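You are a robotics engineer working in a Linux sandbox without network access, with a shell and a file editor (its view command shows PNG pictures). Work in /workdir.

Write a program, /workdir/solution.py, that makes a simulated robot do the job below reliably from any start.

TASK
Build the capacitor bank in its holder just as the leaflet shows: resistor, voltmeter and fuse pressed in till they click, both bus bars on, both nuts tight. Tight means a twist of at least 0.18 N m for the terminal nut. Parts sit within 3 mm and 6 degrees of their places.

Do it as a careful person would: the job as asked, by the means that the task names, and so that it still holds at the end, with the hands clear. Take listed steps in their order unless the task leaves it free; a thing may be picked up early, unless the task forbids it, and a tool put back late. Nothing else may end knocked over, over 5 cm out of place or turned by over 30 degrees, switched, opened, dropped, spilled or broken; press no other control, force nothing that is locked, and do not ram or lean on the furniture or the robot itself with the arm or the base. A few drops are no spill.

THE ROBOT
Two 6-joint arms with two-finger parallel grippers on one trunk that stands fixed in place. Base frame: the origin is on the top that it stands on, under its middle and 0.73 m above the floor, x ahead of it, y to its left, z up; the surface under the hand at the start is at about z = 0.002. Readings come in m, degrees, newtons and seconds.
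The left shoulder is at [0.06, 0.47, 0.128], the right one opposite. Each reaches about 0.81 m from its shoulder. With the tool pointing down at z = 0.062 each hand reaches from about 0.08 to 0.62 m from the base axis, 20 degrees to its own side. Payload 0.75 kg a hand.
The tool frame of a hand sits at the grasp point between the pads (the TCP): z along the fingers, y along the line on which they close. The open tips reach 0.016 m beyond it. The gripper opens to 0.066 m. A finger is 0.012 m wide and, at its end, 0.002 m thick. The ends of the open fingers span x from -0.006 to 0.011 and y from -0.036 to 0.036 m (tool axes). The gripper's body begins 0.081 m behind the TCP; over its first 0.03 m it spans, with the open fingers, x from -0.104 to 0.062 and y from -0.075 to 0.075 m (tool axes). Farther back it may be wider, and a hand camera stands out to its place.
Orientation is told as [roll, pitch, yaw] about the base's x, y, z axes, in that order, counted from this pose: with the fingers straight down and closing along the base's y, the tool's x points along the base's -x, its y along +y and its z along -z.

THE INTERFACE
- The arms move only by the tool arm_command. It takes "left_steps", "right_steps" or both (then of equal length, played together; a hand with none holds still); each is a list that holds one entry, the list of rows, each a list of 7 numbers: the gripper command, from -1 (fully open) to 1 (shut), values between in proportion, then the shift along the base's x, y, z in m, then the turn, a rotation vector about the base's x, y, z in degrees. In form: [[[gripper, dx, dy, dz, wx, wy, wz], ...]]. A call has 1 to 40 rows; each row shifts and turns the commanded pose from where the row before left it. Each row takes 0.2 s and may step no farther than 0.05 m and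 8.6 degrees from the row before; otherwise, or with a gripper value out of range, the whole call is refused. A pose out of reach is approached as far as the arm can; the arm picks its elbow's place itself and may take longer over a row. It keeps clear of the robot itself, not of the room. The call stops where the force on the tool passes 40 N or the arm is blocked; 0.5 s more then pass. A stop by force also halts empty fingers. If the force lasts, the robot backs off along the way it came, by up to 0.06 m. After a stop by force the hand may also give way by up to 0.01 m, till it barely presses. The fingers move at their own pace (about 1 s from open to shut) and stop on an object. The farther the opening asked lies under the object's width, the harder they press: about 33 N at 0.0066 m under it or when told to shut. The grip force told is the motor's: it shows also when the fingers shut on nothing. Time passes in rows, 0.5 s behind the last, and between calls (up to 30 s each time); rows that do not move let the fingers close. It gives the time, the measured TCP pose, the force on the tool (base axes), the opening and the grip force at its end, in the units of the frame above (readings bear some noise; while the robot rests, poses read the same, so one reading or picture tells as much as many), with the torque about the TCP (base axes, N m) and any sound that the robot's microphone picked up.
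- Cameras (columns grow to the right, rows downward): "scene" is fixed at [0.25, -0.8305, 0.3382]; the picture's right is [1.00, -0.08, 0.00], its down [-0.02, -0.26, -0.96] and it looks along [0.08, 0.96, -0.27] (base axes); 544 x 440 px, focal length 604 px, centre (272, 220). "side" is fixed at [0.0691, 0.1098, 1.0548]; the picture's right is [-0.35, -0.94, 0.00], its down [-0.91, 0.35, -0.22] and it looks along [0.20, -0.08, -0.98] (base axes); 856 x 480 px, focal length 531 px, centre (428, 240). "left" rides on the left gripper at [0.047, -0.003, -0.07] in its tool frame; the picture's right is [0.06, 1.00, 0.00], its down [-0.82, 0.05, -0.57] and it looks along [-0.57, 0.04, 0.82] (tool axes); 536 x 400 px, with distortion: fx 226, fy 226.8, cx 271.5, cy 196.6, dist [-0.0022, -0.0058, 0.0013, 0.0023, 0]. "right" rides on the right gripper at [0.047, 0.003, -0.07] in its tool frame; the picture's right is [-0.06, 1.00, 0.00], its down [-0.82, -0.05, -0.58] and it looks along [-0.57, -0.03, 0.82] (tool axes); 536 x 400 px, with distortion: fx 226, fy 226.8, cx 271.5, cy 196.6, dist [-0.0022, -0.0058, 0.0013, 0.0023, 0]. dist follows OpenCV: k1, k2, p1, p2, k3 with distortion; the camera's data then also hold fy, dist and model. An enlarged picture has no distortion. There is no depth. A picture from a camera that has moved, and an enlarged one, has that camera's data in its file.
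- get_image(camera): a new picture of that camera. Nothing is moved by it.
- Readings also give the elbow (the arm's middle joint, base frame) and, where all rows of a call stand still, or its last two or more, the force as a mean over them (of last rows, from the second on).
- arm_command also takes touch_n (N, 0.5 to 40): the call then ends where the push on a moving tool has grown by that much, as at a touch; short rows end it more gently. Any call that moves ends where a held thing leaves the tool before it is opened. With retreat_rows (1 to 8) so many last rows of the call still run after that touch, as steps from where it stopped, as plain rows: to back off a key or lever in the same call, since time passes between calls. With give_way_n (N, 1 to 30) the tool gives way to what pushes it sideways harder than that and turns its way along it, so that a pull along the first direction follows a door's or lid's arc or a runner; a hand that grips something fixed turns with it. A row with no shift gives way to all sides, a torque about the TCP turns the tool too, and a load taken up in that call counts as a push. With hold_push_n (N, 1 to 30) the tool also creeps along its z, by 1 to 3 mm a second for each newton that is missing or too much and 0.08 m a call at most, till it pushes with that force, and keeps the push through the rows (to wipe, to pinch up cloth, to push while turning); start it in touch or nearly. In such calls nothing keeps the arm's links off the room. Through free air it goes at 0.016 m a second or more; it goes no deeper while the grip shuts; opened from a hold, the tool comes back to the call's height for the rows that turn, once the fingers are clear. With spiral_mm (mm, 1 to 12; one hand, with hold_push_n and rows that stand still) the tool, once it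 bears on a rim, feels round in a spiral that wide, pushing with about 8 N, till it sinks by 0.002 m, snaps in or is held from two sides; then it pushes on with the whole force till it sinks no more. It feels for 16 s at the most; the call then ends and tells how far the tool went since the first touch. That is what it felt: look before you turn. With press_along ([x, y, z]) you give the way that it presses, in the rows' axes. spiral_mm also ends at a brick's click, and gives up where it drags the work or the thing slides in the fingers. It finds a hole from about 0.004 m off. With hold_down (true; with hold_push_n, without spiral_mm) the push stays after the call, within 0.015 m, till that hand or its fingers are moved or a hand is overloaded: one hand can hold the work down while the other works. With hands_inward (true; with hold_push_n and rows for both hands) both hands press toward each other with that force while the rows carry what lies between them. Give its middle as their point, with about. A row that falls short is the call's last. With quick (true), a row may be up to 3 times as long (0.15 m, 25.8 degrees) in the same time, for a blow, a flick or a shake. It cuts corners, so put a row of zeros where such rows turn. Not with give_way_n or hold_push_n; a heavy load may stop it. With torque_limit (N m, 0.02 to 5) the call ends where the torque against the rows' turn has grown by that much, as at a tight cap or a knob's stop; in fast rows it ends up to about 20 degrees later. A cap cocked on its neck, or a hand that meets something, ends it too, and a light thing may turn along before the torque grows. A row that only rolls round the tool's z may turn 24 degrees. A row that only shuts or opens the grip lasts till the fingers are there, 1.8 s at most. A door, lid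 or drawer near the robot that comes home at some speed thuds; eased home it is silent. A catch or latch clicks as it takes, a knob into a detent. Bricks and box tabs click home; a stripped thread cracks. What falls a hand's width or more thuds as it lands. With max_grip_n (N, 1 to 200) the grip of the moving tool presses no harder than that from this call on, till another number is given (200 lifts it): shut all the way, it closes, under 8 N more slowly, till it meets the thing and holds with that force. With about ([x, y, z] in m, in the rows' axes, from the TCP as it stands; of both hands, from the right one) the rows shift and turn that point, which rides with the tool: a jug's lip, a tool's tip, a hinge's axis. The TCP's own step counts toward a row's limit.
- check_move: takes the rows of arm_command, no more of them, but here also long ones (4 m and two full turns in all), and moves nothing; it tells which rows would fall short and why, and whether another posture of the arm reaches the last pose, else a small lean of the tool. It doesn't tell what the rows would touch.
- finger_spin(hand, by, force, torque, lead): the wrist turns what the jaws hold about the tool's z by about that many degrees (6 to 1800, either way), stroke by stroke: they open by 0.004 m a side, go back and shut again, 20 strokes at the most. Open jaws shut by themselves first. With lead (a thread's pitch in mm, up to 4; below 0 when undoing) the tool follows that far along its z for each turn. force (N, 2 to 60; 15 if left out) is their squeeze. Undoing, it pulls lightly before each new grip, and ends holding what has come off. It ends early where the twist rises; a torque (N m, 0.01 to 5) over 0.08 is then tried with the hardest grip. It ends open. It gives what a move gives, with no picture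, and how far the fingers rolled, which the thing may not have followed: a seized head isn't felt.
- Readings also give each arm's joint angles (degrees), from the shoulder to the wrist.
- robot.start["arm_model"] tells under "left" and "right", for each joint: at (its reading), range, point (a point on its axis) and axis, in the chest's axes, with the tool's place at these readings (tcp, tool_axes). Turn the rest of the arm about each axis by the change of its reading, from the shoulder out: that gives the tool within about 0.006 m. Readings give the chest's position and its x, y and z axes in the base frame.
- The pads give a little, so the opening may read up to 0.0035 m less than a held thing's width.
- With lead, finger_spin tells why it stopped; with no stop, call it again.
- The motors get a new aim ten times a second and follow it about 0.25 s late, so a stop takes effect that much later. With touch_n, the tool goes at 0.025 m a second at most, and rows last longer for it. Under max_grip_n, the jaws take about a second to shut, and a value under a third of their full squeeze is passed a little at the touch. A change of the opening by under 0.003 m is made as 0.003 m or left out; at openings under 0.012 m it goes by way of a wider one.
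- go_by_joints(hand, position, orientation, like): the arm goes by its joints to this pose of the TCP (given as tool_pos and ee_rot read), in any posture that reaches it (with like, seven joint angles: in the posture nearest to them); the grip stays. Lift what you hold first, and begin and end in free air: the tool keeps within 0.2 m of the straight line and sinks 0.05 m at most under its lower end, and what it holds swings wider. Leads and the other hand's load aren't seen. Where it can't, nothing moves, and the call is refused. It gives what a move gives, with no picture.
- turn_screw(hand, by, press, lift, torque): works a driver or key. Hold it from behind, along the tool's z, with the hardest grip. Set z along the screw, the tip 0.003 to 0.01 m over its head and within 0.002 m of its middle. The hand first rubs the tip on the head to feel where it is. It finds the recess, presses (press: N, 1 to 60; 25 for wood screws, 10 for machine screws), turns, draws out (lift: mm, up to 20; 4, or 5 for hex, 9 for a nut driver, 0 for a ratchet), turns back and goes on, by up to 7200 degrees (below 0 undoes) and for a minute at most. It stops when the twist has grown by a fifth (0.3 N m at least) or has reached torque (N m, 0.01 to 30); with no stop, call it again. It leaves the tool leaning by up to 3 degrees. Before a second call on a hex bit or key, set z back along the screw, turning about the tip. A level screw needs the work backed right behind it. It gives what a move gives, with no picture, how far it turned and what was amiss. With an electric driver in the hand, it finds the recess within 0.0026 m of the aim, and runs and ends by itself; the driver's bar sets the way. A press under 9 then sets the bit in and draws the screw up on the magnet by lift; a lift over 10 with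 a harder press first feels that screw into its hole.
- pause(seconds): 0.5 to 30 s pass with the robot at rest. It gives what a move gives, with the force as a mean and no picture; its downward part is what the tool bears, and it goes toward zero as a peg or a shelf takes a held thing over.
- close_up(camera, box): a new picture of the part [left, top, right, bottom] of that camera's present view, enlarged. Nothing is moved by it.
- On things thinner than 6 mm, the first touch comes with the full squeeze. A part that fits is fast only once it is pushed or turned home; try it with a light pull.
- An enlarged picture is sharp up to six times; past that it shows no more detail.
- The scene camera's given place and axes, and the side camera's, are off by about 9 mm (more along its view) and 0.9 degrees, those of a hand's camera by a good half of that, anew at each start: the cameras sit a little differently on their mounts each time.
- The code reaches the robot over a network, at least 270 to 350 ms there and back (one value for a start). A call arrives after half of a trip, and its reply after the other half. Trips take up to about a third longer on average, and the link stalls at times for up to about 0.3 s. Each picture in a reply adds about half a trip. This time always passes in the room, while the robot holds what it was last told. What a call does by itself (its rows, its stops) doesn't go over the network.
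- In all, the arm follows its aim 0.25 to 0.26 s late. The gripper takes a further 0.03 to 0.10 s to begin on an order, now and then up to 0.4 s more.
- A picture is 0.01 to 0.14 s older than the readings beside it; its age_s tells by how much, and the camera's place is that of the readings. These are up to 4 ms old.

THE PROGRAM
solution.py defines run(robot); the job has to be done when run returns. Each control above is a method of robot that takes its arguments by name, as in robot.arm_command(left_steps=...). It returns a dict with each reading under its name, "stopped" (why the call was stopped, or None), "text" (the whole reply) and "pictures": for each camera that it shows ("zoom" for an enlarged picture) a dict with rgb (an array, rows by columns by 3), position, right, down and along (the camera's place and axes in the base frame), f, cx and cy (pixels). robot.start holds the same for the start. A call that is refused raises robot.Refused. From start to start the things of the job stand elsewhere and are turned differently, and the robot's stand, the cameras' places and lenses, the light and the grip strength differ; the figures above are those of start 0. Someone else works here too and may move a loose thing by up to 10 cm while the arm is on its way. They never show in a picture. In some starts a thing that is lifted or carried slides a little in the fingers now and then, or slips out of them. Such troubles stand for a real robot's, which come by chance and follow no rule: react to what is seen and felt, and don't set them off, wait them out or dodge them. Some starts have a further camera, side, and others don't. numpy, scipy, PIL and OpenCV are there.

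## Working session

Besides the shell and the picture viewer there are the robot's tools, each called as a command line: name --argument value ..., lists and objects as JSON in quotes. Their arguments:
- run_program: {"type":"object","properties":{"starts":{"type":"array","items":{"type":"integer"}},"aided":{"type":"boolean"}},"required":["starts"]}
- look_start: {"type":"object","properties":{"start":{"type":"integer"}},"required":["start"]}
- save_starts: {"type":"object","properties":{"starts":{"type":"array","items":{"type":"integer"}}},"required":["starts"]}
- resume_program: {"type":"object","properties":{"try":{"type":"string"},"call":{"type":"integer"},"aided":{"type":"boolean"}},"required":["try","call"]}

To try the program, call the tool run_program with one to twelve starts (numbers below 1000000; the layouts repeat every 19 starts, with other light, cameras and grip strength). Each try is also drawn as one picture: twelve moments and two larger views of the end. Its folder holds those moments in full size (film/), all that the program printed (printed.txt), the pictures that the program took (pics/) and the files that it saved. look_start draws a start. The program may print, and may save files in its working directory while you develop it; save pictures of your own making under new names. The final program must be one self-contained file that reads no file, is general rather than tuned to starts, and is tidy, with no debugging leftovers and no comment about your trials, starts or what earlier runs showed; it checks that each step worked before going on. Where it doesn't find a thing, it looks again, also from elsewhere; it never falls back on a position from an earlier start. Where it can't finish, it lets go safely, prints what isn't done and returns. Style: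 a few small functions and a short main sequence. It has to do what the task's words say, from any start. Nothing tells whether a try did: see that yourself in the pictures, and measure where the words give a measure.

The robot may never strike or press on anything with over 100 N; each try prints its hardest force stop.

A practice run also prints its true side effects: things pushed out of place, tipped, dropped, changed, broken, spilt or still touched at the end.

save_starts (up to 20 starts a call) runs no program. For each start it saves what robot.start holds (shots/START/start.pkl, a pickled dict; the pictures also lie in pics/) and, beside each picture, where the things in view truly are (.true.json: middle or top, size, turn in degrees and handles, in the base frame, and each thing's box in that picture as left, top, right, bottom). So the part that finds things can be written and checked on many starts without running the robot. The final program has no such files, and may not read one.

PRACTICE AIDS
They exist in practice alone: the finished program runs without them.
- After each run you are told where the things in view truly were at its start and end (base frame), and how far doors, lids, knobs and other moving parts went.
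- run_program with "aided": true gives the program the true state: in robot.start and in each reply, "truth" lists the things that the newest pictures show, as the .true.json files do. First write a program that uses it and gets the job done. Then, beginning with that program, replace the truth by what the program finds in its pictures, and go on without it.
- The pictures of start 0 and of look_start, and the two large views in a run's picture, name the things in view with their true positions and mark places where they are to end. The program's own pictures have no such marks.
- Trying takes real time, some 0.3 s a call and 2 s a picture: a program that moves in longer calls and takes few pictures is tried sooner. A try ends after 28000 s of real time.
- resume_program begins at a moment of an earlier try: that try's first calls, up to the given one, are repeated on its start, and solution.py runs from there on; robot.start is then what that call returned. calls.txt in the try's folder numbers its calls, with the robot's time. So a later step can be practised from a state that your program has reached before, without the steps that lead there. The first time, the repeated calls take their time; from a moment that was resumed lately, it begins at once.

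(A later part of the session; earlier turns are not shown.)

run_program --starts '[342,344,350,351,352,353,354,355,356,357]' --aided true

```text
start 342: the program ran to its end; ended at 1958 s after 942 calls; force stops 0; side effects: none; picture: runs/041_start342/film.png
truly, at the start (base frame, m): can capacitor middle [0.422, 0.191, 0.037], turned -121.0 degrees; can capacitor middle [0.342, 0.359, 0.037], turned 107.0 degrees; can capacitor middle [0.256, 0.254, 0.037], turned 20.0 degrees; can capacitor middle [0.335, 0.184, 0.037], turned -83.0 degrees; red bus bar middle [0.227, -0.156, 0.016], turned -87.0 degrees; black bus bar middle [0.168, 0.006, 0.014], turned -82.0 degrees; terminal nut middle [0.452, -0.238, 0.011], turned 72.0 degrees; terminal nut middle [0.31, -0.291, 0.011], turned 160.0 degrees; voltmeter middle [0.475, -0.177, 0.014], turned 139.0 degrees; bleed resistor middle [0.477, -0.033, 0.01], turned 145.0 degrees; fuse cartridge middle [0.453, -0.293, 0.011], turned -143.0 degrees; leaflet middle [0.624, -0.012, 0.133], turned -88.0 degrees; brass spacer middle [0.265, -0.42, 0.015], turned -90.0 degrees; thrust collar middle [0.335, -0.42, 0.007], turned -90.0 degrees; thumb nut middle [0.405, -0.42, 0.011], turned -90.0 degrees; green stator coil middle [0.335, -0.485, 0.013], turned -40.0 degrees
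truly, at the end (base frame, m): can capacitor middle [0.369, 0.041, 0.045], turned -91.0 degrees; can capacitor middle [0.369, -0.067, 0.045], turned -90.0 degrees; can capacitor middle [0.369, -0.121, 0.045], turned -90.0 degrees; can capacitor middle [0.369, -0.013, 0.045], turned -90.0 degrees; red bus bar middle [0.383, -0.066, 0.087], turned -90.0 degrees; black bus bar middle [0.362, -0.013, 0.087], turned 90.0 degrees; terminal nut middle [0.382, -0.175, 0.085], turned 17.0 degrees; terminal nut middle [0.362, 0.095, 0.085], turned -148.0 degrees; voltmeter middle [0.314, -0.04, 0.022], turned -90.0 degrees; bleed resistor middle [0.314, 0.045, 0.021], turned -90.0 degrees; fuse cartridge middle [0.314, -0.125, 0.026], turned 6.0 degrees; clamp nut middle [0.306, 0.58, 0.074], turned -90.0 degrees; clamp bridge middle [0.26, 0.58, 0.072], turned -90.0 degrees; clamp nut middle [0.214, 0.58, 0.074], turned -90.0 degrees; green stator coil middle [0.335, -0.485, 0.013], turned -40.0 degrees; burnt coil middle [0.26, 0.58, 0.035], turned -90.0 degrees
stale black bar
stale red bar
stale nut
induced drop fuse
trying again: induced drop
induced drop black bar
trying again: induced drop
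trying again: the right hand was stopped on its way (stopped in row 18 (right hand): the held thing left the tool; the commanded pose is now the measured one)
The capacitor bank is built.

start 344: the program ran to its end; ended at 2737 s after 1332 calls; force stops 1, the hardest at 46 N; side effects: none; picture: runs/041_start344/film.png
truly, at the start (base frame, m): can capacitor middle [0.113, 0.009, 0.035], turned 173.0 degrees; can capacitor middle [0.157, 0.135, 0.035], turned -119.0 degrees; can capacitor middle [0.559, 0.282, 0.035], turned 47.0 degrees; can capacitor middle [0.355, 0.266, 0.037], turned -54.0 degrees; red bus bar middle [0.174, -0.162, 0.015], turned 107.0 degrees; black bus bar middle [0.231, 0.166, 0.016], turned 98.0 degrees; terminal nut middle [0.317, -0.163, 0.011], turned -119.0 degrees; terminal nut middle [0.428, -0.141, 0.011], turned 155.0 degrees; voltmeter middle [0.353, -0.259, 0.014], turned 171.0 degrees; bleed resistor middle [0.472, 0.084, 0.01], turned 120.0 degrees; fuse cartridge middle [0.402, -0.194, 0.011], turned 176.0 degrees; thrust collar middle [0.335, -0.37, 0.007], turned -90.0 degrees; brass spacer middle [0.265, -0.37, 0.015], turned -90.0 degrees; thumb nut middle [0.405, -0.37, 0.011], turned -90.0 degrees; green stator coil middle [0.335, -0.435, 0.013], turned -40.0 degrees; yellow stator coil middle [0.405, -0.435, 0.013], turned 60.0 degrees
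truly, at the end (base frame, m): can capacitor middle [0.369, -0.071, 0.045], turned -89.0 degrees; can capacitor middle [0.369, -0.017, 0.045], turned -89.0 degrees; can capacitor middle [0.369, 0.037, 0.045], turned -90.0 degrees; can capacitor middle [0.369, 0.091, 0.045], turned -90.0 degrees; red bus bar middle [0.383, -0.016, 0.087], turned -90.0 degrees; black bus bar middle [0.363, 0.037, 0.087], turned 90.0 degrees; terminal nut middle [0.362, 0.145, 0.085], turned -57.0 degrees; terminal nut middle [0.382, -0.125, 0.085], turned 60.0 degrees; voltmeter middle [0.314, 0.01, 0.022], turned -90.0 degrees; bleed resistor middle [0.314, 0.095, 0.021], turned -90.0 degrees; fuse cartridge middle [0.314, -0.075, 0.026], turned 46.0 degrees; clamp nut middle [0.306, 0.63, 0.074], turned -90.0 degrees; clamp bridge middle [0.26, 0.63, 0.072], turned -90.0 degrees; green stator coil middle [0.335, -0.435, 0.013], turned -40.0 degrees; white stator coil middle [0.335, -0.505, 0.013], turned 160.0 degrees; clamp nut middle [0.214, 0.63, 0.074], turned -90.0 degrees
stale black bar
stale red bar
stale can
induced drop resistor
trying again: induced drop
trying again: the resistor is not where it was
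induced drop voltmeter
trying again: induced drop
trying again: the fuse has turned in the fingers
induced drop fuse
trying again: induced drop
induced drop red bar
trying again: induced drop
induced drop nut
trying again: induced drop
The capacitor bank is built.

start 350: the program ran to its end; ended at 1978 s after 963 calls; force stops 0; side effects: none; picture: runs/041_start350/film.png
truly, at the start (base frame, m): can capacitor middle [0.456, 0.08, 0.037], turned 174.0 degrees; can capacitor middle [0.237, 0.186, 0.037], turned 55.0 degrees; can capacitor middle [0.414, 0.263, 0.037], turned 119.0 degrees; can capacitor middle [0.469, 0.189, 0.037], turned 0.0 degrees; red bus bar middle [0.155, -0.025, 0.014], turned -91.0 degrees; black bus bar middle [0.128, 0.243, 0.014], turned -95.0 degrees; terminal nut middle [0.216, -0.082, 0.011], turned 178.0 degrees; terminal nut middle [0.381, -0.268, 0.01], turned 114.0 degrees; voltmeter middle [0.481, -0.046, 0.014], turned -66.0 degrees; bleed resistor middle [0.215, 0.03, 0.01], turned 100.0 degrees; fuse cartridge middle [0.401, -0.158, 0.011], turned -106.0 degrees; brass spacer middle [0.265, -0.32, 0.015], turned -90.0 degrees; leaflet middle [0.625, 0.067, 0.133], turned -89.0 degrees; thrust collar middle [0.335, -0.32, 0.007], turned -90.0 degrees; thumb nut middle [0.405, -0.32, 0.011], turned -90.0 degrees; green stator coil middle [0.265, -0.385, 0.013], turned 110.0 degrees
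truly, at the end (base frame, m): can capacitor middle [0.369, -0.021, 0.045], turned -90.0 degrees; can capacitor middle [0.369, 0.033, 0.045], turned -89.0 degrees; can capacitor middle [0.369, 0.141, 0.045], turned -90.0 degrees; can capacitor middle [0.369, 0.087, 0.045], turned -90.0 degrees; red bus bar middle [0.383, 0.034, 0.087], turned -90.0 degrees; black bus bar middle [0.363, 0.087, 0.087], turned 90.0 degrees; terminal nut middle [0.382, -0.075, 0.085], turned -171.0 degrees; terminal nut middle [0.362, 0.195, 0.085], turned 64.0 degrees; voltmeter middle [0.314, 0.06, 0.022], turned -90.0 degrees; bleed resistor middle [0.314, 0.145, 0.021], turned -90.0 degrees; fuse cartridge middle [0.314, -0.025, 0.026], turned -30.0 degrees; white stator coil middle [0.335, -0.455, 0.013], turned 160.0 degrees; yellow stator coil middle [0.265, -0.455, 0.013], turned -90.0 degrees; white stator coil middle [0.405, -0.455, 0.013], turned 10.0 degrees; green stator coil middle [0.335, -0.385, 0.013], turned -40.0 degrees; green stator coil middle [0.265, -0.385, 0.013], turned 110.0 degrees
stale nut
stale red bar
stale black bar
trying again: the resistor is not where it was
induced drop nut
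trying again: induced drop
trying again: the left hand was stopped on its way (stopped in row 17 (left hand): the held thing left the tool; the commanded pose is now the measured one)
trying again: the left hand was stopped on its way (stopped in row 2 (left hand): the held thing left the tool; the commanded pose is now the measured one)
The capacitor bank is built.

start 351: the program ran to its end; ended at 1905 s after 961 calls; force stops 0; side effects: none; picture: runs/041_start351/film.png
truly, at the start (base frame, m): can capacitor middle [0.396, 0.24, 0.037], turned -13.0 degrees; can capacitor middle [0.146, 0.192, 0.035], turned -110.0 degrees; can capacitor middle [0.447, 0.143, 0.037], turned 87.0 degrees; can capacitor middle [0.232, 0.357, 0.037], turned 140.0 degrees; red bus bar middle [0.491, -0.311, 0.016], turned -3.0 degrees; black bus bar middle [0.289, 0.182, 0.016], turned 69.0 degrees; terminal nut middle [0.16, -0.161, 0.009], turned -167.0 degrees; terminal nut middle [0.452, -0.001, 0.011], turned -34.0 degrees; voltmeter middle [0.224, -0.289, 0.014], turned 157.0 degrees; bleed resistor middle [0.465, -0.162, 0.01], turned 16.0 degrees; fuse cartridge middle [0.475, -0.075, 0.011], turned 29.0 degrees; brass spacer middle [0.265, -0.42, 0.015], turned -90.0 degrees; leaflet middle [0.624, -0.042, 0.133], turned -91.0 degrees; thrust collar middle [0.335, -0.42, 0.007], turned -90.0 degrees; thumb nut middle [0.405, -0.42, 0.011], turned -90.0 degrees; green stator coil middle [0.265, -0.485, 0.013], turned 110.0 degrees
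truly, at the end (base frame, m): can capacitor middle [0.369, -0.013, 0.045], turned -89.0 degrees; can capacitor middle [0.369, -0.121, 0.045], turned -90.0 degrees; can capacitor middle [0.369, 0.041, 0.045], turned -90.0 degrees; can capacitor middle [0.369, -0.067, 0.045], turned -90.0 degrees; red bus bar middle [0.383, -0.066, 0.087], turned -90.0 degrees; black bus bar middle [0.362, -0.014, 0.087], turned 90.0 degrees; terminal nut middle [0.382, -0.175, 0.085], turned 153.0 degrees; terminal nut middle [0.362, 0.095, 0.085], turned -102.0 degrees; voltmeter middle [0.314, -0.04, 0.022], turned -90.0 degrees; bleed resistor middle [0.314, 0.045, 0.021], turned -90.0 degrees; fuse cartridge middle [0.314, -0.125, 0.026], turned 76.0 degrees; clamp nut middle [0.306, 0.58, 0.074], turned -90.0 degrees; clamp bridge middle [0.26, 0.58, 0.072], turned -90.0 degrees; clamp nut middle [0.214, 0.58, 0.074], turned -90.0 degrees; green stator coil middle [0.335, -0.485, 0.013], turned -40.0 degrees; green stator coil middle [0.265, -0.485, 0.013], turned 110.0 degrees
stale black bar
stale nut
stale fuse
induced drop resistor
trying again: induced drop
induced drop voltmeter
trying again: induced drop
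induced drop fuse
trying again: induced drop
trying again: the black bar is not where it was
The capacitor bank is built.

start 352: the program ran to its end; ended at 1601 s after 791 calls; force stops 0; side effects: none; picture: runs/041_start352/film.png
truly, at the start (base frame, m): can capacitor middle [0.33, 0.267, 0.037], turned -60.0 degrees; can capacitor middle [0.117, 0.33, 0.035], turned 8.0 degrees; can capacitor middle [0.249, 0.198, 0.037], turned -117.0 degrees; can capacitor middle [0.132, 0.242, 0.035], turned 14.0 degrees; red bus bar middle [0.261, -0.026, 0.016], turned -87.0 degrees; black bus bar middle [0.161, -0.057, 0.014], turned 75.0 degrees; terminal nut middle [0.46, 0.125, 0.011], turned 131.0 degrees; terminal nut middle [0.357, -0.147, 0.011], turned 82.0 degrees; voltmeter middle [0.458, -0.093, 0.014], turned 130.0 degrees; bleed resistor middle [0.481, -0.221, 0.01], turned 34.0 degrees; fuse cartridge middle [0.267, -0.261, 0.011], turned -91.0 degrees; thrust collar middle [0.335, -0.32, 0.007], turned -90.0 degrees; thumb nut middle [0.405, -0.32, 0.011], turned -90.0 degrees; brass spacer middle [0.265, -0.32, 0.015], turned -90.0 degrees; leaflet middle [0.622, 0.09, 0.133], turned -92.0 degrees; green stator coil middle [0.335, -0.385, 0.013], turned -40.0 degrees
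truly, at the end (base frame, m): can capacitor middle [0.369, 0.141, 0.045], turned -90.0 degrees; can capacitor middle [0.369, -0.021, 0.045], turned -90.0 degrees; can capacitor middle [0.369, 0.087, 0.045], turned -90.0 degrees; can capacitor middle [0.369, 0.033, 0.045], turned -90.0 degrees; red bus bar middle [0.383, 0.033, 0.087], turned -90.0 degrees; black bus bar middle [0.363, 0.086, 0.087], turned 90.0 degrees; terminal nut middle [0.362, 0.195, 0.085], turned 82.0 degrees; terminal nut middle [0.382, -0.075, 0.085], turned 106.0 degrees; voltmeter middle [0.314, 0.06, 0.022], turned -90.0 degrees; bleed resistor middle [0.314, 0.145, 0.021], turned -90.0 degrees; fuse cartridge middle [0.314, -0.025, 0.026], turned -41.0 degrees; white stator coil middle [0.335, -0.455, 0.013], turned 160.0 degrees; yellow stator coil middle [0.265, -0.455, 0.013], turned -90.0 degrees; white stator coil middle [0.405, -0.455, 0.013], turned 10.0 degrees; green stator coil middle [0.335, -0.385, 0.013], turned -40.0 degrees; green stator coil middle [0.265, -0.385, 0.013], turned 110.0 degrees
stale red bar
stale black bar
stale nut
induced drop fuse
trying again: induced drop
trying again: the fuse is not where it was
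The capacitor bank is built.

start 353: the program ran to its end; ended at 2198 s after 1117 calls; force stops 1, the hardest at 44 N; side effects: none; picture: runs/041_start353/film.png
truly, at the start (base frame, m): can capacitor middle [0.333, 0.255, 0.037], turned -84.0 degrees; can capacitor middle [0.443, 0.182, 0.037], turned 138.0 degrees; can capacitor middle [0.091, 0.095, 0.035], turned 114.0 degrees; can capacitor middle [0.367, 0.169, 0.037], turned -119.0 degrees; red bus bar middle [0.156, -0.083, 0.015], turned -113.0 degrees; black bus bar middle [0.256, 0.064, 0.016], turned 91.0 degrees; terminal nut middle [0.179, -0.271, 0.009], turned -5.0 degrees; terminal nut middle [0.448, -0.035, 0.011], turned 15.0 degrees; voltmeter middle [0.371, -0.252, 0.014], turned -126.0 degrees; bleed resistor middle [0.489, -0.29, 0.01], turned -91.0 degrees; fuse cartridge middle [0.247, -0.16, 0.011], turned 67.0 degrees; brass spacer middle [0.265, -0.42, 0.015], turned -90.0 degrees; thrust collar middle [0.335, -0.42, 0.007], turned -90.0 degrees; leaflet middle [0.623, 0.018, 0.133], turned -89.0 degrees; thumb nut middle [0.405, -0.42, 0.011], turned -90.0 degrees; green stator coil middle [0.265, -0.485, 0.013], turned 110.0 degrees
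truly, at the end (base frame, m): can capacitor middle [0.369, -0.067, 0.045], turned -88.0 degrees; can capacitor middle [0.369, -0.013, 0.045], turned -90.0 degrees; can capacitor middle [0.369, -0.121, 0.045], turned -89.0 degrees; can capacitor middle [0.369, 0.041, 0.045], turned -91.0 degrees; red bus bar middle [0.383, -0.067, 0.087], turned -90.0 degrees; black bus bar middle [0.362, -0.014, 0.087], turned 90.0 degrees; terminal nut middle [0.382, -0.175, 0.085], turned 49.0 degrees; terminal nut middle [0.362, 0.095, 0.085], turned 141.0 degrees; voltmeter middle [0.314, -0.04, 0.022], turned -90.0 degrees; bleed resistor middle [0.314, 0.045, 0.021], turned -90.0 degrees; fuse cartridge middle [0.314, -0.125, 0.026], turned -126.0 degrees; clamp nut middle [0.306, 0.58, 0.074], turned -90.0 degrees; clamp bridge middle [0.26, 0.58, 0.072], turned -90.0 degrees; clamp nut middle [0.214, 0.58, 0.074], turned -90.0 degrees; green stator coil middle [0.335, -0.485, 0.013], turned -40.0 degrees; green stator coil middle [0.265, -0.485, 0.013], turned 110.0 degrees
stale black bar
stale red bar
stale can
trying again: the resistor is not where it was
induced drop resistor
trying again: induced drop
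induced drop fuse
trying again: induced drop
trying again: the fuse has turned in the fingers
The capacitor bank is built.

start 354: the program ran to its end; ended at 2094 s after 997 calls; force stops 0; side effects: cb nut red on the floor; picture: runs/041_start354/film.png
truly, at the start (base frame, m): can capacitor middle [0.381, 0.359, 0.037], turned -160.0 degrees; can capacitor middle [0.455, 0.384, 0.037], turned 87.0 degrees; can capacitor middle [0.279, 0.402, 0.037], turned 5.0 degrees; can capacitor middle [0.261, 0.17, 0.037], turned 17.0 degrees; red bus bar middle [0.222, -0.146, 0.016], turned 99.0 degrees; black bus bar middle [0.118, 0.127, 0.014], turned 62.0 degrees; terminal nut middle [0.266, 0.076, 0.011], turned 8.0 degrees; terminal nut middle [0.461, -0.129, 0.011], turned -46.0 degrees; voltmeter middle [0.456, 0.068, 0.014], turned 99.0 degrees; bleed resistor middle [0.387, -0.234, 0.01], turned 29.0 degrees; fuse cartridge middle [0.34, -0.15, 0.011], turned 146.0 degrees; brass spacer middle [0.265, -0.32, 0.015], turned -90.0 degrees; thrust collar middle [0.335, -0.32, 0.007], turned -90.0 degrees; thumb nut middle [0.405, -0.32, 0.011], turned -90.0 degrees; leaflet middle [0.623, 0.062, 0.133], turned -91.0 degrees; green stator coil middle [0.265, -0.385, 0.013], turned 110.0 degrees
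truly, at the end (base frame, m): can capacitor middle [0.369, 0.033, 0.045], turned -90.0 degrees; can capacitor middle [0.369, 0.087, 0.045], turned -90.0 degrees; can capacitor middle [0.369, -0.021, 0.045], turned -89.0 degrees; can capacitor middle [0.369, 0.141, 0.045], turned -90.0 degrees; red bus bar middle [0.383, 0.034, 0.087], turned -90.0 degrees; black bus bar middle [0.363, 0.086, 0.087], turned 90.0 degrees; terminal nut middle [-2.477, 2.731, -0.716], turned -50.0 degrees; terminal nut middle [0.382, -0.075, 0.085], turned -100.0 degrees; voltmeter middle [0.314, 0.06, 0.022], turned -90.0 degrees; bleed resistor middle [0.314, 0.145, 0.022], turned -90.0 degrees; fuse cartridge middle [0.314, -0.025, 0.026], turned -121.0 degrees; white stator coil middle [0.335, -0.455, 0.013], turned 160.0 degrees; yellow stator coil middle [0.265, -0.455, 0.013], turned -90.0 degrees; white stator coil middle [0.405, -0.455, 0.013], turned 10.0 degrees; green stator coil middle [0.335, -0.385, 0.013], turned -40.0 degrees; green stator coil middle [0.265, -0.385, 0.013], turned 110.0 degrees
stale nut
stale red bar
stale black bar
induced drop resistor
trying again: induced drop
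induced drop nut
trying again: induced drop
Stopped, as no nut is found within reach. Not fitted: nut

start 355: the program ran to its end; ended at 1804 s after 878 calls; force stops 0; side effects: none; picture: runs/041_start355/film.png
truly, at the start (base frame, m): can capacitor middle [0.329, 0.283, 0.037], turned 116.0 degrees; can capacitor middle [0.288, 0.357, 0.037], turned -16.0 degrees; can capacitor middle [0.413, 0.35, 0.037], turned 173.0 degrees; can capacitor middle [0.416, 0.274, 0.037], turned 92.0 degrees; red bus bar middle [0.257, -0.067, 0.016], turned -83.0 degrees; black bus bar middle [0.165, 0.226, 0.014], turned 98.0 degrees; terminal nut middle [0.142, 0.061, 0.009], turned -85.0 degrees; terminal nut middle [0.459, -0.197, 0.011], turned -97.0 degrees; voltmeter middle [0.098, -0.133, 0.012], turned -80.0 degrees; bleed resistor middle [0.196, 0.021, 0.009], turned 75.0 degrees; fuse cartridge middle [0.485, -0.09, 0.011], turned 141.0 degrees; thrust collar middle [0.335, -0.32, 0.007], turned -90.0 degrees; thumb nut middle [0.405, -0.32, 0.011], turned -90.0 degrees; brass spacer middle [0.265, -0.32, 0.015], turned -90.0 degrees; leaflet middle [0.624, 0.038, 0.133], turned -91.0 degrees; green stator coil middle [0.335, -0.385, 0.013], turned -40.0 degrees
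truly, at the end (base frame, m): can capacitor middle [0.369, 0.033, 0.045], turned -90.0 degrees; can capacitor middle [0.369, -0.021, 0.045], turned -89.0 degrees; can capacitor middle [0.369, 0.087, 0.045], turned -89.0 degrees; can capacitor middle [0.369, 0.141, 0.045], turned -90.0 degrees; red bus bar middle [0.383, 0.034, 0.087], turned -90.0 degrees; black bus bar middle [0.362, 0.087, 0.087], turned 90.0 degrees; terminal nut middle [0.362, 0.195, 0.085], turned 103.0 degrees; terminal nut middle [0.382, -0.075, 0.085], turned -165.0 degrees; voltmeter middle [0.314, 0.06, 0.022], turned -90.0 degrees; bleed resistor middle [0.314, 0.145, 0.021], turned -90.0 degrees; fuse cartridge middle [0.314, -0.025, 0.026], turned -26.0 degrees; white stator coil middle [0.335, -0.455, 0.013], turned 160.0 degrees; yellow stator coil middle [0.265, -0.455, 0.013], turned -90.0 degrees; white stator coil middle [0.405, -0.455, 0.013], turned 10.0 degrees; green stator coil middle [0.335, -0.385, 0.013], turned -40.0 degrees; green stator coil middle [0.265, -0.385, 0.013], turned 110.0 degrees
stale black bar
stale nut
stale red bar
induced drop fuse
trying again: induced drop
trying again: the left hand was stopped on its way (stopped in row 19 (left hand): the held thing left the tool; the commanded pose is now the measured one)
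The capacitor bank is built.

start 356: the program ran to its end; ended at 1789 s after 885 calls; force stops 0; side effects: none; picture: runs/041_start356/film.png
truly, at the start (base frame, m): can capacitor middle [0.165, 0.368, 0.035], turned 22.0 degrees; can capacitor middle [0.181, 0.153, 0.035], turned -69.0 degrees; can capacitor middle [0.446, 0.265, 0.037], turned -70.0 degrees; can capacitor middle [0.333, 0.372, 0.037], turned -99.0 degrees; red bus bar middle [0.224, -0.069, 0.016], turned -100.0 degrees; black bus bar middle [0.255, 0.216, 0.016], turned 80.0 degrees; terminal nut middle [0.432, -0.174, 0.011], turned -61.0 degrees; terminal nut middle [0.464, -0.048, 0.011], turned 144.0 degrees; voltmeter middle [0.488, -0.177, 0.014], turned -86.0 degrees; bleed resistor middle [0.47, 0.106, 0.01], turned 58.0 degrees; fuse cartridge middle [0.087, -0.051, 0.009], turned 163.0 degrees; thrust collar middle [0.335, -0.32, 0.007], turned -90.0 degrees; thumb nut middle [0.405, -0.32, 0.011], turned -90.0 degrees; brass spacer middle [0.265, -0.32, 0.015], turned -90.0 degrees; leaflet middle [0.628, 0.076, 0.133], turned -92.0 degrees; green stator coil middle [0.335, -0.385, 0.013], turned -40.0 degrees
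truly, at the end (base frame, m): can capacitor middle [0.369, -0.021, 0.045], turned -88.0 degrees; can capacitor middle [0.369, 0.033, 0.045], turned -90.0 degrees; can capacitor middle [0.369, 0.087, 0.045], turned -91.0 degrees; can capacitor middle [0.369, 0.141, 0.045], turned -90.0 degrees; red bus bar middle [0.383, 0.034, 0.087], turned -90.0 degrees; black bus bar middle [0.362, 0.087, 0.087], turned 90.0 degrees; terminal nut middle [0.382, -0.075, 0.085], turned 19.0 degrees; terminal nut middle [0.362, 0.195, 0.085], turned -113.0 degrees; voltmeter middle [0.314, 0.06, 0.022], turned -90.0 degrees; bleed resistor middle [0.314, 0.145, 0.022], turned -90.0 degrees; fuse cartridge middle [0.314, -0.025, 0.026], turned -45.0 degrees; white stator coil middle [0.335, -0.455, 0.013], turned 160.0 degrees; yellow stator coil middle [0.265, -0.455, 0.013], turned -90.0 degrees; green stator coil middle [0.335, -0.385, 0.013], turned -40.0 degrees; white stator coil middle [0.405, -0.455, 0.013], turned 10.0 degrees; clamp nut middle [0.306, 0.68, 0.074], turned -90.0 degrees
stale black bar
stale nut
stale can
trying again: the left hand was stopped on its way (stopped in row 7 (left hand): the held thing left the tool; the commanded pose is now the measured one)
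The capacitor bank is built.

start 357: the program ran to its end; ended at 2024 s after 1038 calls; force stops 1, the hardest at 40 N; side effects: none; picture: runs/041_start357/film.png
truly, at the start (base frame, m): can capacitor middle [0.473, -0.173, 0.037], turned -63.0 degrees; can capacitor middle [0.239, 0.136, 0.037], turned 46.0 degrees; can capacitor middle [0.466, 0.152, 0.037], turned 61.0 degrees; can capacitor middle [0.557, 0.294, 0.035], turned 8.0 degrees; red bus bar middle [0.151, -0.236, 0.015], turned -152.0 degrees; black bus bar middle [0.235, 0.341, 0.016], turned 169.0 degrees; terminal nut middle [0.202, -0.355, 0.01], turned -43.0 degrees; terminal nut middle [0.376, -0.275, 0.011], turned -15.0 degrees; voltmeter middle [0.469, 0.06, 0.014], turned -60.0 degrees; bleed resistor middle [0.384, -0.229, 0.01], turned -3.0 degrees; fuse cartridge middle [0.265, 0.053, 0.011], turned -102.0 degrees; brass spacer middle [0.265, -0.42, 0.015], turned -90.0 degrees; thrust collar middle [0.335, -0.42, 0.007], turned -90.0 degrees; thumb nut middle [0.405, -0.42, 0.011], turned -90.0 degrees; green stator coil middle [0.265, -0.485, 0.013], turned 110.0 degrees; green stator coil middle [0.335, -0.485, 0.013], turned -40.0 degrees
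truly, at the end (base frame, m): can capacitor middle [0.369, -0.121, 0.045], turned -89.0 degrees; can capacitor middle [0.369, -0.013, 0.045], turned -90.0 degrees; can capacitor middle [0.369, 0.041, 0.045], turned -92.0 degrees; can capacitor middle [0.369, -0.067, 0.045], turned -91.0 degrees; red bus bar middle [0.383, -0.067, 0.087], turned -90.0 degrees; black bus bar middle [0.362, -0.013, 0.087], turned 90.0 degrees; terminal nut middle [0.362, 0.095, 0.085], turned 164.0 degrees; terminal nut middle [0.382, -0.175, 0.085], turned -62.0 degrees; voltmeter middle [0.314, -0.04, 0.022], turned -90.0 degrees; bleed resistor middle [0.314, 0.045, 0.021], turned -91.0 degrees; fuse cartridge middle [0.314, -0.125, 0.026], turned 41.0 degrees; clamp nut middle [0.306, 0.58, 0.074], turned -90.0 degrees; clamp bridge middle [0.26, 0.58, 0.072], turned -90.0 degrees; clamp nut middle [0.214, 0.58, 0.074], turned -90.0 degrees; green stator coil middle [0.335, -0.485, 0.013], turned -40.0 degrees; green stator coil middle [0.265, -0.485, 0.013], turned 110.0 degrees
stale can
stale nut
stale fuse
induced drop resistor
trying again: induced drop
induced drop fuse
trying again: induced drop
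trying again: the left hand was stopped on its way (stopped in row 4 (left hand): the held thing left the tool; the commanded pose is now the measured one)
induced drop black bar
trying again: induced drop
induced drop red bar
trying again: induced drop
The capacitor bank is built.
```

```bash
cd /workdir/runs; for s in 344 353 357; do echo == $s; grep -n -B14 -A5 "stopped.*force\|force.*passed\|N on" 041_start$s/log.txt | cut -c1-220 | head -60; done
```

```text
== 344
811-[510 1077.3]       TRUTH fuse cartridge [311. -78.  46.] -30.0 17
812-[510 1077.3]     trim miss [ 1.  -1.  -0.1] max 1.5 rot [-0.1  2.5  0. ] z 18.6 lag [1.7 1.8 8.9] F [3.7 4.3 2.4] short -0.9
813-[511 1078.8]       TRUTH fuse cartridge [310. -77.  41.] -30.0 17
814-[511 1078.8]     trim miss [-0.4  0.1  0.2] max 0.5 rot [ 0.5  2.5 -0.1] z 13.8 lag [2.3 1.5 9.5] F [0.1 0.8 0.4] short -0.6
815-[512 1080.2]     trim miss [-0.2  0.4  2.6] max 0.5 rot [ 0.7  2.2 -0.2] z 11.5 lag [2.6 1.1 7.7] F [2.8 3.5 2.6] short 1.9
816-[513 1081.7]     trim miss [1.1 0.3 0.8] max 1.1 rot [1.2 1.9 0.2] z 7.4 lag [1.5 0.8 7.6] F [3.9 5.4 4.3] short 0.0
817-[514 1083.2]     trim miss [1.4 0.3 4.4] max 1.5 rot [1.8 1.6 0.2] z 6.7 lag [0.3 0.6 4. ] F [4.9 6.6 9.6] short 3.7
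818-[515 1084.6]     trim miss [1.6 0.4 5. ] max 1.6 rot [2.3 1.3 0.2] z 6.6 lag [-1.   0.1 -0.1] F [ 4.3  3.5 14.4] short 4.2
819-[516 1086.1]     trim miss [1.8 0.5 5.2] max 1.8 rot [ 3.2  0.7 -0.1] z 6.6 lag [-2.5 -0.4 -4.4] F [ 3.2  2.1 18.1] short 4.3
820-[517 1087.6]     trim miss [1.8 0.6 5.1] max 1.9 rot [3.9 0.7 0. ] z 6.6 lag [-4.  -1.1 -8.6] F [ 1.   0.1 25.2] short 4.2
821-[518 1089.1]     trim miss [1.9 0.7 5.1] max 2.0 rot [ 4.2  0.5 -0.1] z 6.6 lag [ -5.7  -1.9 -12.7] F [ 2.9 -0.1 27.7] short 4.2
822-[519 1090.6]       TRUTH fuse cartridge [310. -78.  34.] -31.0 22
823-[519 1090.6]     trim miss [1.9 0.8 5. ] max 2.1 rot [ 4.6  0.3 -0. ] z 6.6 lag [ -7.4  -2.9 -16.7] F [ 0.  -2.1 33.1] short 4.1
824-[520 1092.1]     trim miss [1.9 1.  5.2] max 2.2 rot [ 5.6  0.  -0. ] z 6.6 lag [ -9.1  -4.  -20.9] F [ 0.4 -1.9 39.1] short 4.3
825:[521 1093.3]    * arm_command stopped in row 2 (right hand): the force on the tool passed its limit at 46 N (the readings are from after the stop); the commanded pose is now the measured one stopped in row 2 (right h
826-[521 1093.3]     trim miss [1.8 1.1 5.3] max 2.1 rot [ 5.9 -0.  -0.1] z 6.9 lag [ 2.7  4.  11.2] F [-1.7 -4.  -1.5] short 4.3
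827-[522 1094.4]   pushed False [ 2.1 -1.7]
828-[525 1098.0]   fit check_hold fuse share 0.71 moved [  8.5  -4.5   3.8 -10.9 -15.7  -0.3] at [306.  -82.6  39.1]
829-[525 1098.0] held [-6.3 -1.3 -3.8 -1.5 21.   0.3] 0.0168
830-[525 1098.0] TROUBLE Trouble('the fuse has turned in the fingers') hand [313.6 -76.3  66.7] opening 0.0168 truth (array([309., -77.,  62.]), [(-30.0, 17)])
== 353
545-[354  758.7]     trim miss [2.3 2.5 4.8] max 3.4 rot [-0.6  0.  -0. ] z 20.7 lag [-1.  -0.8  2.2] F [ 5.9  7.1 10.1] short 4.1
546-[355  760.2]       TRUTH fuse cartridge [ 316. -123.   38.] 5.0 3
547-[355  760.2]     trim miss [2.3 2.4 4.8] max 3.3 rot [-0.2 -0.4 -0. ] z 20.5 lag [-2.9 -2.8 -1.8] F [ 4.2  5.4 12.7] short 4.0
548-[356  761.8]     trim miss [0.3 0.9 3.8] max 1.0 rot [ 0.1 -0.4 -0.1] z 19.2 lag [-2.9 -3.3 -4.9] F [ 4.5  4.1 18.4] short 3.0
549-[357  763.2]       TRUTH fuse cartridge [ 313. -125.   36.] 3.0 15
550-[357  763.2]     trim miss [-2.1 -0.5  2.4] max 2.2 rot [ 0.1 -0.1  0. ] z 16.6 lag [-0.7 -2.8 -6.5] F [-0.7  0.6 22.5] short 1.6
551-[358  764.9]     trim miss [-3.1 -1.8 -0.1] max 3.7 rot [ 0.1 -0.4  0.4] z 11.5 lag [ 2.  -1.2 -5.5] F [-2.1 -2.2 23.3] short -0.9
552-[359  766.6]     trim miss [-1.8 -0.9  2.5] max 2.1 rot [ 0.9 -1.3  0.4] z 8.8 lag [ 3.3 -0.7 -7. ] F [-5.2 -7.  25.6] short 1.6
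553-[360  768.3]       TRUTH fuse cartridge [ 311. -127.   34.] -3.0 25
554-[360  768.3]     trim miss [-0.1  0.5 -0.1] max 0.6 rot [ 1.6 -2.1 -0.3] z 3.4 lag [ 2.9 -1.4 -5.9] F [-4.4 -5.3 25. ] short -1.0
555-[361  769.8]     trim miss [0.3 0.9 2.3] max 1.0 rot [ 2.  -2.4  0.1] z 0.6 lag [ 2.5 -2.3 -7.3] F [-5.  -4.2 28.6] short 1.4
556-[362  771.1]     trim miss [0.5 1.  2.9] max 1.2 rot [ 2.4 -3.   0. ] z 0.5 lag [ 1.9 -3.2 -9.6] F [-2.  -2.1 30. ] short 2.3
557-[363  772.4]     trim miss [0.6 1.1 2.9] max 1.3 rot [ 2.5 -3.1 -0.1] z 0.5 lag [  1.3  -4.3 -11.9] F [-4.8 -5.6 36.3] short 2.3
558-[364  773.6]     trim miss [0.6 1.2 3. ] max 1.4 rot [ 2.8 -3.4 -0.1] z 0.5 lag [  0.6  -5.3 -14.2] F [-4.  -3.9 37.8] short 2.4
559:[365  774.9]    * arm_command stopped in row 2 (right hand): the force on the tool passed its limit at 44 N (the readings are from after the stop); the commanded pose is now the measured one stopped in row 2 (right h
560-[365  774.9]     trim miss [0.8 1.2 3.4] max 1.5 rot [ 3.  -3.5 -0.1] z 0.8 lag [2.9 3.9 9.6] F [-2.9 -3.3  1.6] short 2.7
561-[366  776.0]   pushed False [ 1.3 -8.3]
562-[369  779.5]   fit check_hold fuse share 0.68 moved [  3.9  -1.6  -2.2  -9.6 -14.3  -0.2] at [ 309.2 -130.6   32.1]
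563-[369  779.5] held [-6.8 -1.3  7.  -1.2 18.   0.2] 0.0168
564-[370  779.5]   fit place_seen holder share 0.94 moved [ 0.1  0.   0.3 -0.2  0.4  0. ] at [371.8 -43.6  10.3]
== 357
1032-[786 1470.6] held [ 0.  -0.  -0.8  0.4 -1.7  0. ] 0.026
1033-[788 1475.0]   fit check_hold nut share 0.97 moved [-0.1  0.1 -0.1  0.3  0.5 -0.1] at [ 383.5 -174.7  110.1]
1034-[788 1475.0] held [-0.  -0.1 -0.7 -0.6 -1.7  0.1] 0.026
1035-[791 1478.2]   fit check_hold nut share 0.98 moved [-0.1 -0.   0.2  0.3  0.4 -0. ] at [ 385.  -172.6  100.9]
1036-[791 1478.2] held [ 0.1 -0.1 -0.9 -0.5 -1.8  0. ] 0.026
1037-[792 1478.2]   fit place_seen holder share 0.99 moved [ 0.1 -0.4  0.5 -0.1  0.2 -0. ] at [370.8 -40.2  10.5]
1038-[793 1480.6]     trim miss [1.6 1.8 2.9] max 2.4 rot [-1.2  1.  -0. ] z 99.3 lag [-0.   0.5  7.9] F [-0.9 -0.5  0.7] short 2.3
1039-[794 1481.8]     trim miss [-0.6 -0.1  0.6] max 0.7 rot [-1.7  1.4 -0.1] z 95.7 lag [0.9 0.9 7.8] F [3.7 2.2 2.4] short 0.1
1040-[795 1483.2]     trim miss [-0.9 -0.3 -0.9] max 0.9 rot [-1.5  1.3 -0. ] z 90.9 lag [1.7 1.3 9.3] F [3.6 4.1 3.2] short -1.5
1041-[796 1484.7]     trim miss [ 0.1 -1.  -0.1] max 1.0 rot [-1.4  0.7  0. ] z 87.0 lag [ 1.6  2.3 10. ] F [5.5 4.3 2.6] short -0.7
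1042-[797 1486.0]     trim miss [-0.1 -1.1  0.3] max 1.1 rot [-1.4  0.8  0. ] z 86.8 lag [1.7 3.3 9.8] F [2.8 3.  1.7] short 0.3
1043-[798 1487.2]     trim miss [-0.9  0.7 -1.5] max 1.2 rot [-1.   0.7  0. ] z 85.1 lag [ 2.6  2.4 11.3] F [6.  6.  2.1] short -1.5
1044-[799 1488.5]     trim miss [-1.   0.6 -0.6] max 1.2 rot [-1.   0.7  0. ] z 85.0 lag [ 3.5  1.8 11.8] F [3.4 2.6 0.2] short -0.5
1045-[800 1489.7]     trim miss [-0.3 -0.2 -0.4] max 0.4 rot [-1.2  0.6  0.1] z 85.2 lag [ 3.7  2.2 12.1] F [1.6 2.5 1.3] short -0.3
1046:[801 1491.2]    * arm_command stopped in row 3 (right hand): the force on the tool passed its limit at 40 N (the readings are from after the stop); the commanded pose is now the measured one stopped in row 3 (right 
1047-[801 1491.2]     trim miss [-0.4  0.4  3.6] max 0.6 rot [-1.1  0.4  0.2] z 83.9 lag [ 2.2  2.  10.1] F [ 2.2  1.6 -0.5] short 2.9
1048-[802 1492.2]   pushed False [0.7 7.9]
1049-[803 1498.0]     roll (155, 10) [ 381.6 -175.   104. ] j6 154.7 M 0.06 0.0262 [(0.091, 177.0)]
1050-[805 1500.4]     trim miss [ 0.   0.  -3.9] max 0.0 rot [ 0.1 -0.   0. ] z 86.9 lag [ 2.1  1.9 13.6] F [ 4.   2.9 -3.1] short -3.3
1051-[806 1501.9]     trim miss [-0. -0. -4.] max 0.0 rot [-0.1  0.  -0. ] z 86.9 lag [ 2.   1.8 17. ] F [ -2.2  -1.7 -12.4] short -3.4
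```

```bash
cd /workdir/runs; for d in 041_start*; do echo $d reviews $(grep -c "fit review" $d/log.txt) finds $(grep -c "CHECKPOINT find" $d/log.txt) moves $(grep -c "MOVE" $d/log.txt) $(grep END $d/log.txt); done; grep -h "STALE\|CHECKPOINT find\|EXAMINE\|MOVE\|TROUBLE\|fit review" 041_start356/log.txt | cut -c1-150 | sed -n 12,120p
```

```text
041_start342 reviews 0 finds 7 moves 21 [942 1958.2] END cpu 148 rss 771
041_start344 reviews 0 finds 9 moves 30 [1332 2736.7] END cpu 270 rss 802
041_start350 reviews 0 finds 7 moves 24 [963 1978.2] END cpu 193 rss 791
041_start351 reviews 0 finds 7 moves 23 [961 1904.5] END cpu 180 rss 798
041_start352 reviews 0 finds 4 moves 17 [791 1601.0] END cpu 115 rss 791
041_start353 reviews 0 finds 6 moves 22 [1117 2197.4] END cpu 180 rss 827
041_start354 reviews 0 finds 8 moves 17 [997 2094.0] END cpu 216 rss 815
041_start355 reviews 0 finds 4 moves 19 [878 1803.8] END cpu 147 rss 781
041_start356 reviews 0 finds 4 moves 19 [885 1788.8] END cpu 129 rss 781
041_start357 reviews 0 finds 8 moves 22 [1038 2024.1] END cpu 189 rss 780
[ 81  226.3] EXAMINE nut [456.6 -52.7  10.1] -> [454.9 -51.   12.3] 0 [0. 0. 1.] (array([464., -48.,  11.]), [(144.0, 0)])
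[ 81  226.3] STALE black bar [246.3 213.6  15.8] believed [220.  146.4  15.8]
[ 81  226.3] STALE nut [ 425.5 -176.2    8.9] believed [ 441.4 -217.9    8.9]
[ 81  226.3] STALE can [171.7 152.2  33.4] believed [134.6  76.6  33.4]
[ 88  242.6] CHECKPOINT find call 88
[ 94  256.0] EXAMINE black bar [244.3 213.8  16.4] -> [246.4 213.9  15.6] -100 [0. 0. 1.] (array([255., 216.,  16.]), [(80.0, 0)])
[ 96  262.7] EXAMINE can [172.4 150.2  36.2] -> [172.1 151.2  35.2] -69 [ 0. -0.  1.] (array([181., 153.,  35.]), [(-69.0, 0)])
[ 99  273.7] MOVE resistor cost 10.7 left lean -10>-10 width 22 from [461.9 103.5  10.1] to [140.6  85.8   8.6] place None
[131  336.1] MOVE resistor cost 7.5 left lean 50>-40 width 50 from [150.4  77.7   6.5] to [255.  80.   1.] place None
[162  400.5] MOVE resistor cost 0.8 left lean 0>0 width 15 from [254.8  79.3  12.3] to [305.4 142.5  10. ] place 0
[195  457.6] CHECKPOINT find call 195
[201  471.6] EXAMINE nut [ 425.3 -176.3    9.5] -> [ 424.3 -175.6   11.7] 0 [ 0. -0.  1.] (array([ 432., -174.,   11.]), [(-61.0, 0)])
[201  471.6] MOVE voltmeter cost 1.9 right lean 10>10 width 48 from [ 482.4 -178.2   15.2] to [305.7  57.5  10. ] place 0
[240  541.0] MOVE fuse cost 10.0 right lean -30>-30 width 18 from [ 80.2 -54.5  11. ] to [ 254.1 -128.2   10. ] place None
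[267  595.4] MOVE fuse cost 5.9 right lean -38>50 width 18 from [ 264.9 -140.    10.3] to [ 255. -130.    1.] place None
[293  645.7] MOVE fuse cost 1.6 right lean -1>0 width 18 from [ 254.3 -129.2   18.9] to [306.  -27.5  10. ] place 0
[327  700.8] MOVE can cost 0.1 left lean 0>0 width 40 from [438.4 262.3  38.4] to [363.6  84.7  10. ] place 1
[360  754.5] MOVE can cost 0.2 left lean 0>0 width 40 from [325.6 370.4  37. ] to [363.4 138.7  10. ] place 0
[396  815.9] MOVE can cost 0.4 left lean 0>0 width 40 from [172.1 151.2  35.2] to [363.8  30.7  10. ] place 2
[432  875.6] MOVE can cost 3.5 left lean -30>-30 width 40 from [157.3 366.5  36.3] to [ 263.5 -142.6    1. ] place None
[444  895.7] TROUBLE Trouble('the left hand was stopped on its way (stopped in row 7 (left hand): the held thing left the tool; the commanded pose is 
[445  897.8] CHECKPOINT find call 445
[451  913.0] EXAMINE can [105.6 302.2  20.4] -> [111.3 304.7  20.5] -83 [ 0.9 -0.5 -0. ] (array([120., 306.,  21.]), [(-173.0, 90)])
[453  917.0] EXAMINE can [111.3 304.7  20.5] -> [111.5 304.6  20.3] -83 [ 0.9 -0.5 -0. ] (array([120., 306.,  21.]), [(-173.0, 90)])
[455  923.6] MOVE can cost 8.4 left lean -10>-10 width 40 from [111.5 304.6  20.3] to [116.5 111.4  21.3] place None
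[484  976.3] EXAMINE can [150.2  99.1  19.7] -> [150.6  96.2  20.8] -23 [ 0.9 -0.4 -0. ] (array([159., 101.,  21.]), [(-113.0, 90)])
[486  980.8] EXAMINE can [150.6  96.2  20.8] -> [150.6  96.5  21.8] -23 [ 0.9 -0.5 -0. ] (array([159., 101.,  21.]), [(-113.0, 90)])
[488  988.8] MOVE can cost 4.0 right lean 50>-40 width 40 from [150.6  96.5  21.8] to [ 255. -137.    1.] place None
[516 1038.3] EXAMINE can [ 256.4 -139.7   37.3] -> [ 256.4 -139.5   37.7] -3 [-0.  0.  1.] (array([ 265., -136.,   37.]), [(-2.0, 0)])
[518 1045.6] MOVE can cost 0.2 right lean 1>0 width 40 from [ 256.4 -139.5   37.7] to [364.  -23.3  10. ] place 3
[557 1107.0] MOVE black bar cost 0.5 left lean 2>0 width 12 from [246.4 213.9  15.6] to [353.6  84.6  73.3] place 0
[589 1160.6] MOVE red bar cost 1.2 right lean 11>10 width 12 from [214.8 -72.3  14.9] to [373.8  30.7  73.3] place 0
[622 1220.0] MOVE nut cost 0.2 right lean 0>0 width 28 from [ 424.3 -175.6   11.7] to [374.2 -77.3  76.3] place 1
[752 1494.3] MOVE nut cost 2.4 right lean 11>10 width 28 from [454.9 -51.   12.3] to [235.    0.    1.1] place None
[777 1546.0] MOVE nut cost 0.3 left lean -1>0 width 28 from [235.8   0.9  12.1] to [353.2 192.6  76.3] place 0
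```

```bash
cd /workdir/runs; grep -n -A12 "INDUCED DROP nut" 041_start354/log.txt | cut -c1-200; grep -n "MOVE nut" 041_start354/log.txt; echo; grep -h -A8 "held thing left" 041_start3*/log.txt | grep "TROUBLE\|TRUTH" | sed 's/Trouble(.*) hand/ hand/' | cut -c1-200
```

```text
1007:[813 1606.4] INDUCED DROP nut 0.76 [313.7 136.3 131.3]
1008-[813 1606.4] TROUBLE Trouble('induced drop') hand [313.7 136.3 131.3] opening 0.0 truth (array([382., -75.,  85.]), [(-100.0, 0)])
1009-[814 1608.5]       TRUTH terminal nut [-1386.  1409.  -716.] 129.0 90
1010-[814 1608.5] CHECKPOINT find call 814
1011-[815 1613.7]       TRUTH terminal nut [-2272.  2486.  -716.] 130.0 90
1012-[816 1613.7]       TRUTH terminal nut [-2302.  2522.  -716.] -50.0 90
1013-[817 1618.2]       TRUTH terminal nut [-2477.  2731.  -716.] -50.0 90
1014-[818 1618.2] GLIMPSES nut 
1015-[831 1642.6] GLIMPSES nut (0.32,-0.32) (0.32,-0.33) (0.58,-0.05) (0.55,-0.09)
1016-[833 1649.6]   likest [0.774, 0.774, 0.768, 0.767, 0.762, 0.761]
1017-[833 1649.6]   fit examine nut share 0.19 moved [ 0.7 -1.2  0.8  0.2  0.5 -0. ] at [ 334.6 -318.7   13.6]
1018-[833 1649.6]   fit examine nut share 0.22 moved [-5.8  0.1  0.4  0.5 -3.9  0. ] at [ 315.6 -319.2   15. ]
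1019-[833 1649.6]   fit examine nut share 0.17 moved [-0.4 -0.9  0.9  0.2  0.1 -0. ] at [ 318.4 -318.4   14. ]
860:[656 1297.0] MOVE nut cost 0.2 right lean 1>0 width 28 from [ 451.6 -128.8   13.8] to [372.9 -74.5  76.3] place 1
991:[798 1575.1] MOVE nut cost 0.4 left lean -1>0 width 28 from [258.2  80.2  13.2] to [351.4 195.4  76.3] place 0

[698 1391.1] TROUBLE  hand [ 380.3 -180.   128. ] opening 0.0 truth (array([ 382., -175.,   91.]), [(-47.0, 0)])
[862 1744.5] TROUBLE  hand [360.4 198.  125.6] opening 0.0 truth (array([362., 195.,  91.]), [(-28.0, 0)])
[885 1789.7] TROUBLE  hand [356.7 196.7 151.5] opening 0.0 truth (array([362., 195.,  90.]), [(76.0, 0)])
[781 1568.6] TROUBLE  hand [352.6 198.1 124.8] opening 0.0 truth (array([362., 195.,  91.]), [(44.0, 0)])
[444  895.7] TROUBLE  hand [199.8 289.7 166.1] opening 0.0 truth (array([120., 306.,  21.]), [(-173.0, 90)])
[583 1097.8] TROUBLE  hand [216.1 336.5 134.7] opening 0.0 truth (array([236., 365.,   9.]), [(167.0, 91)])
```

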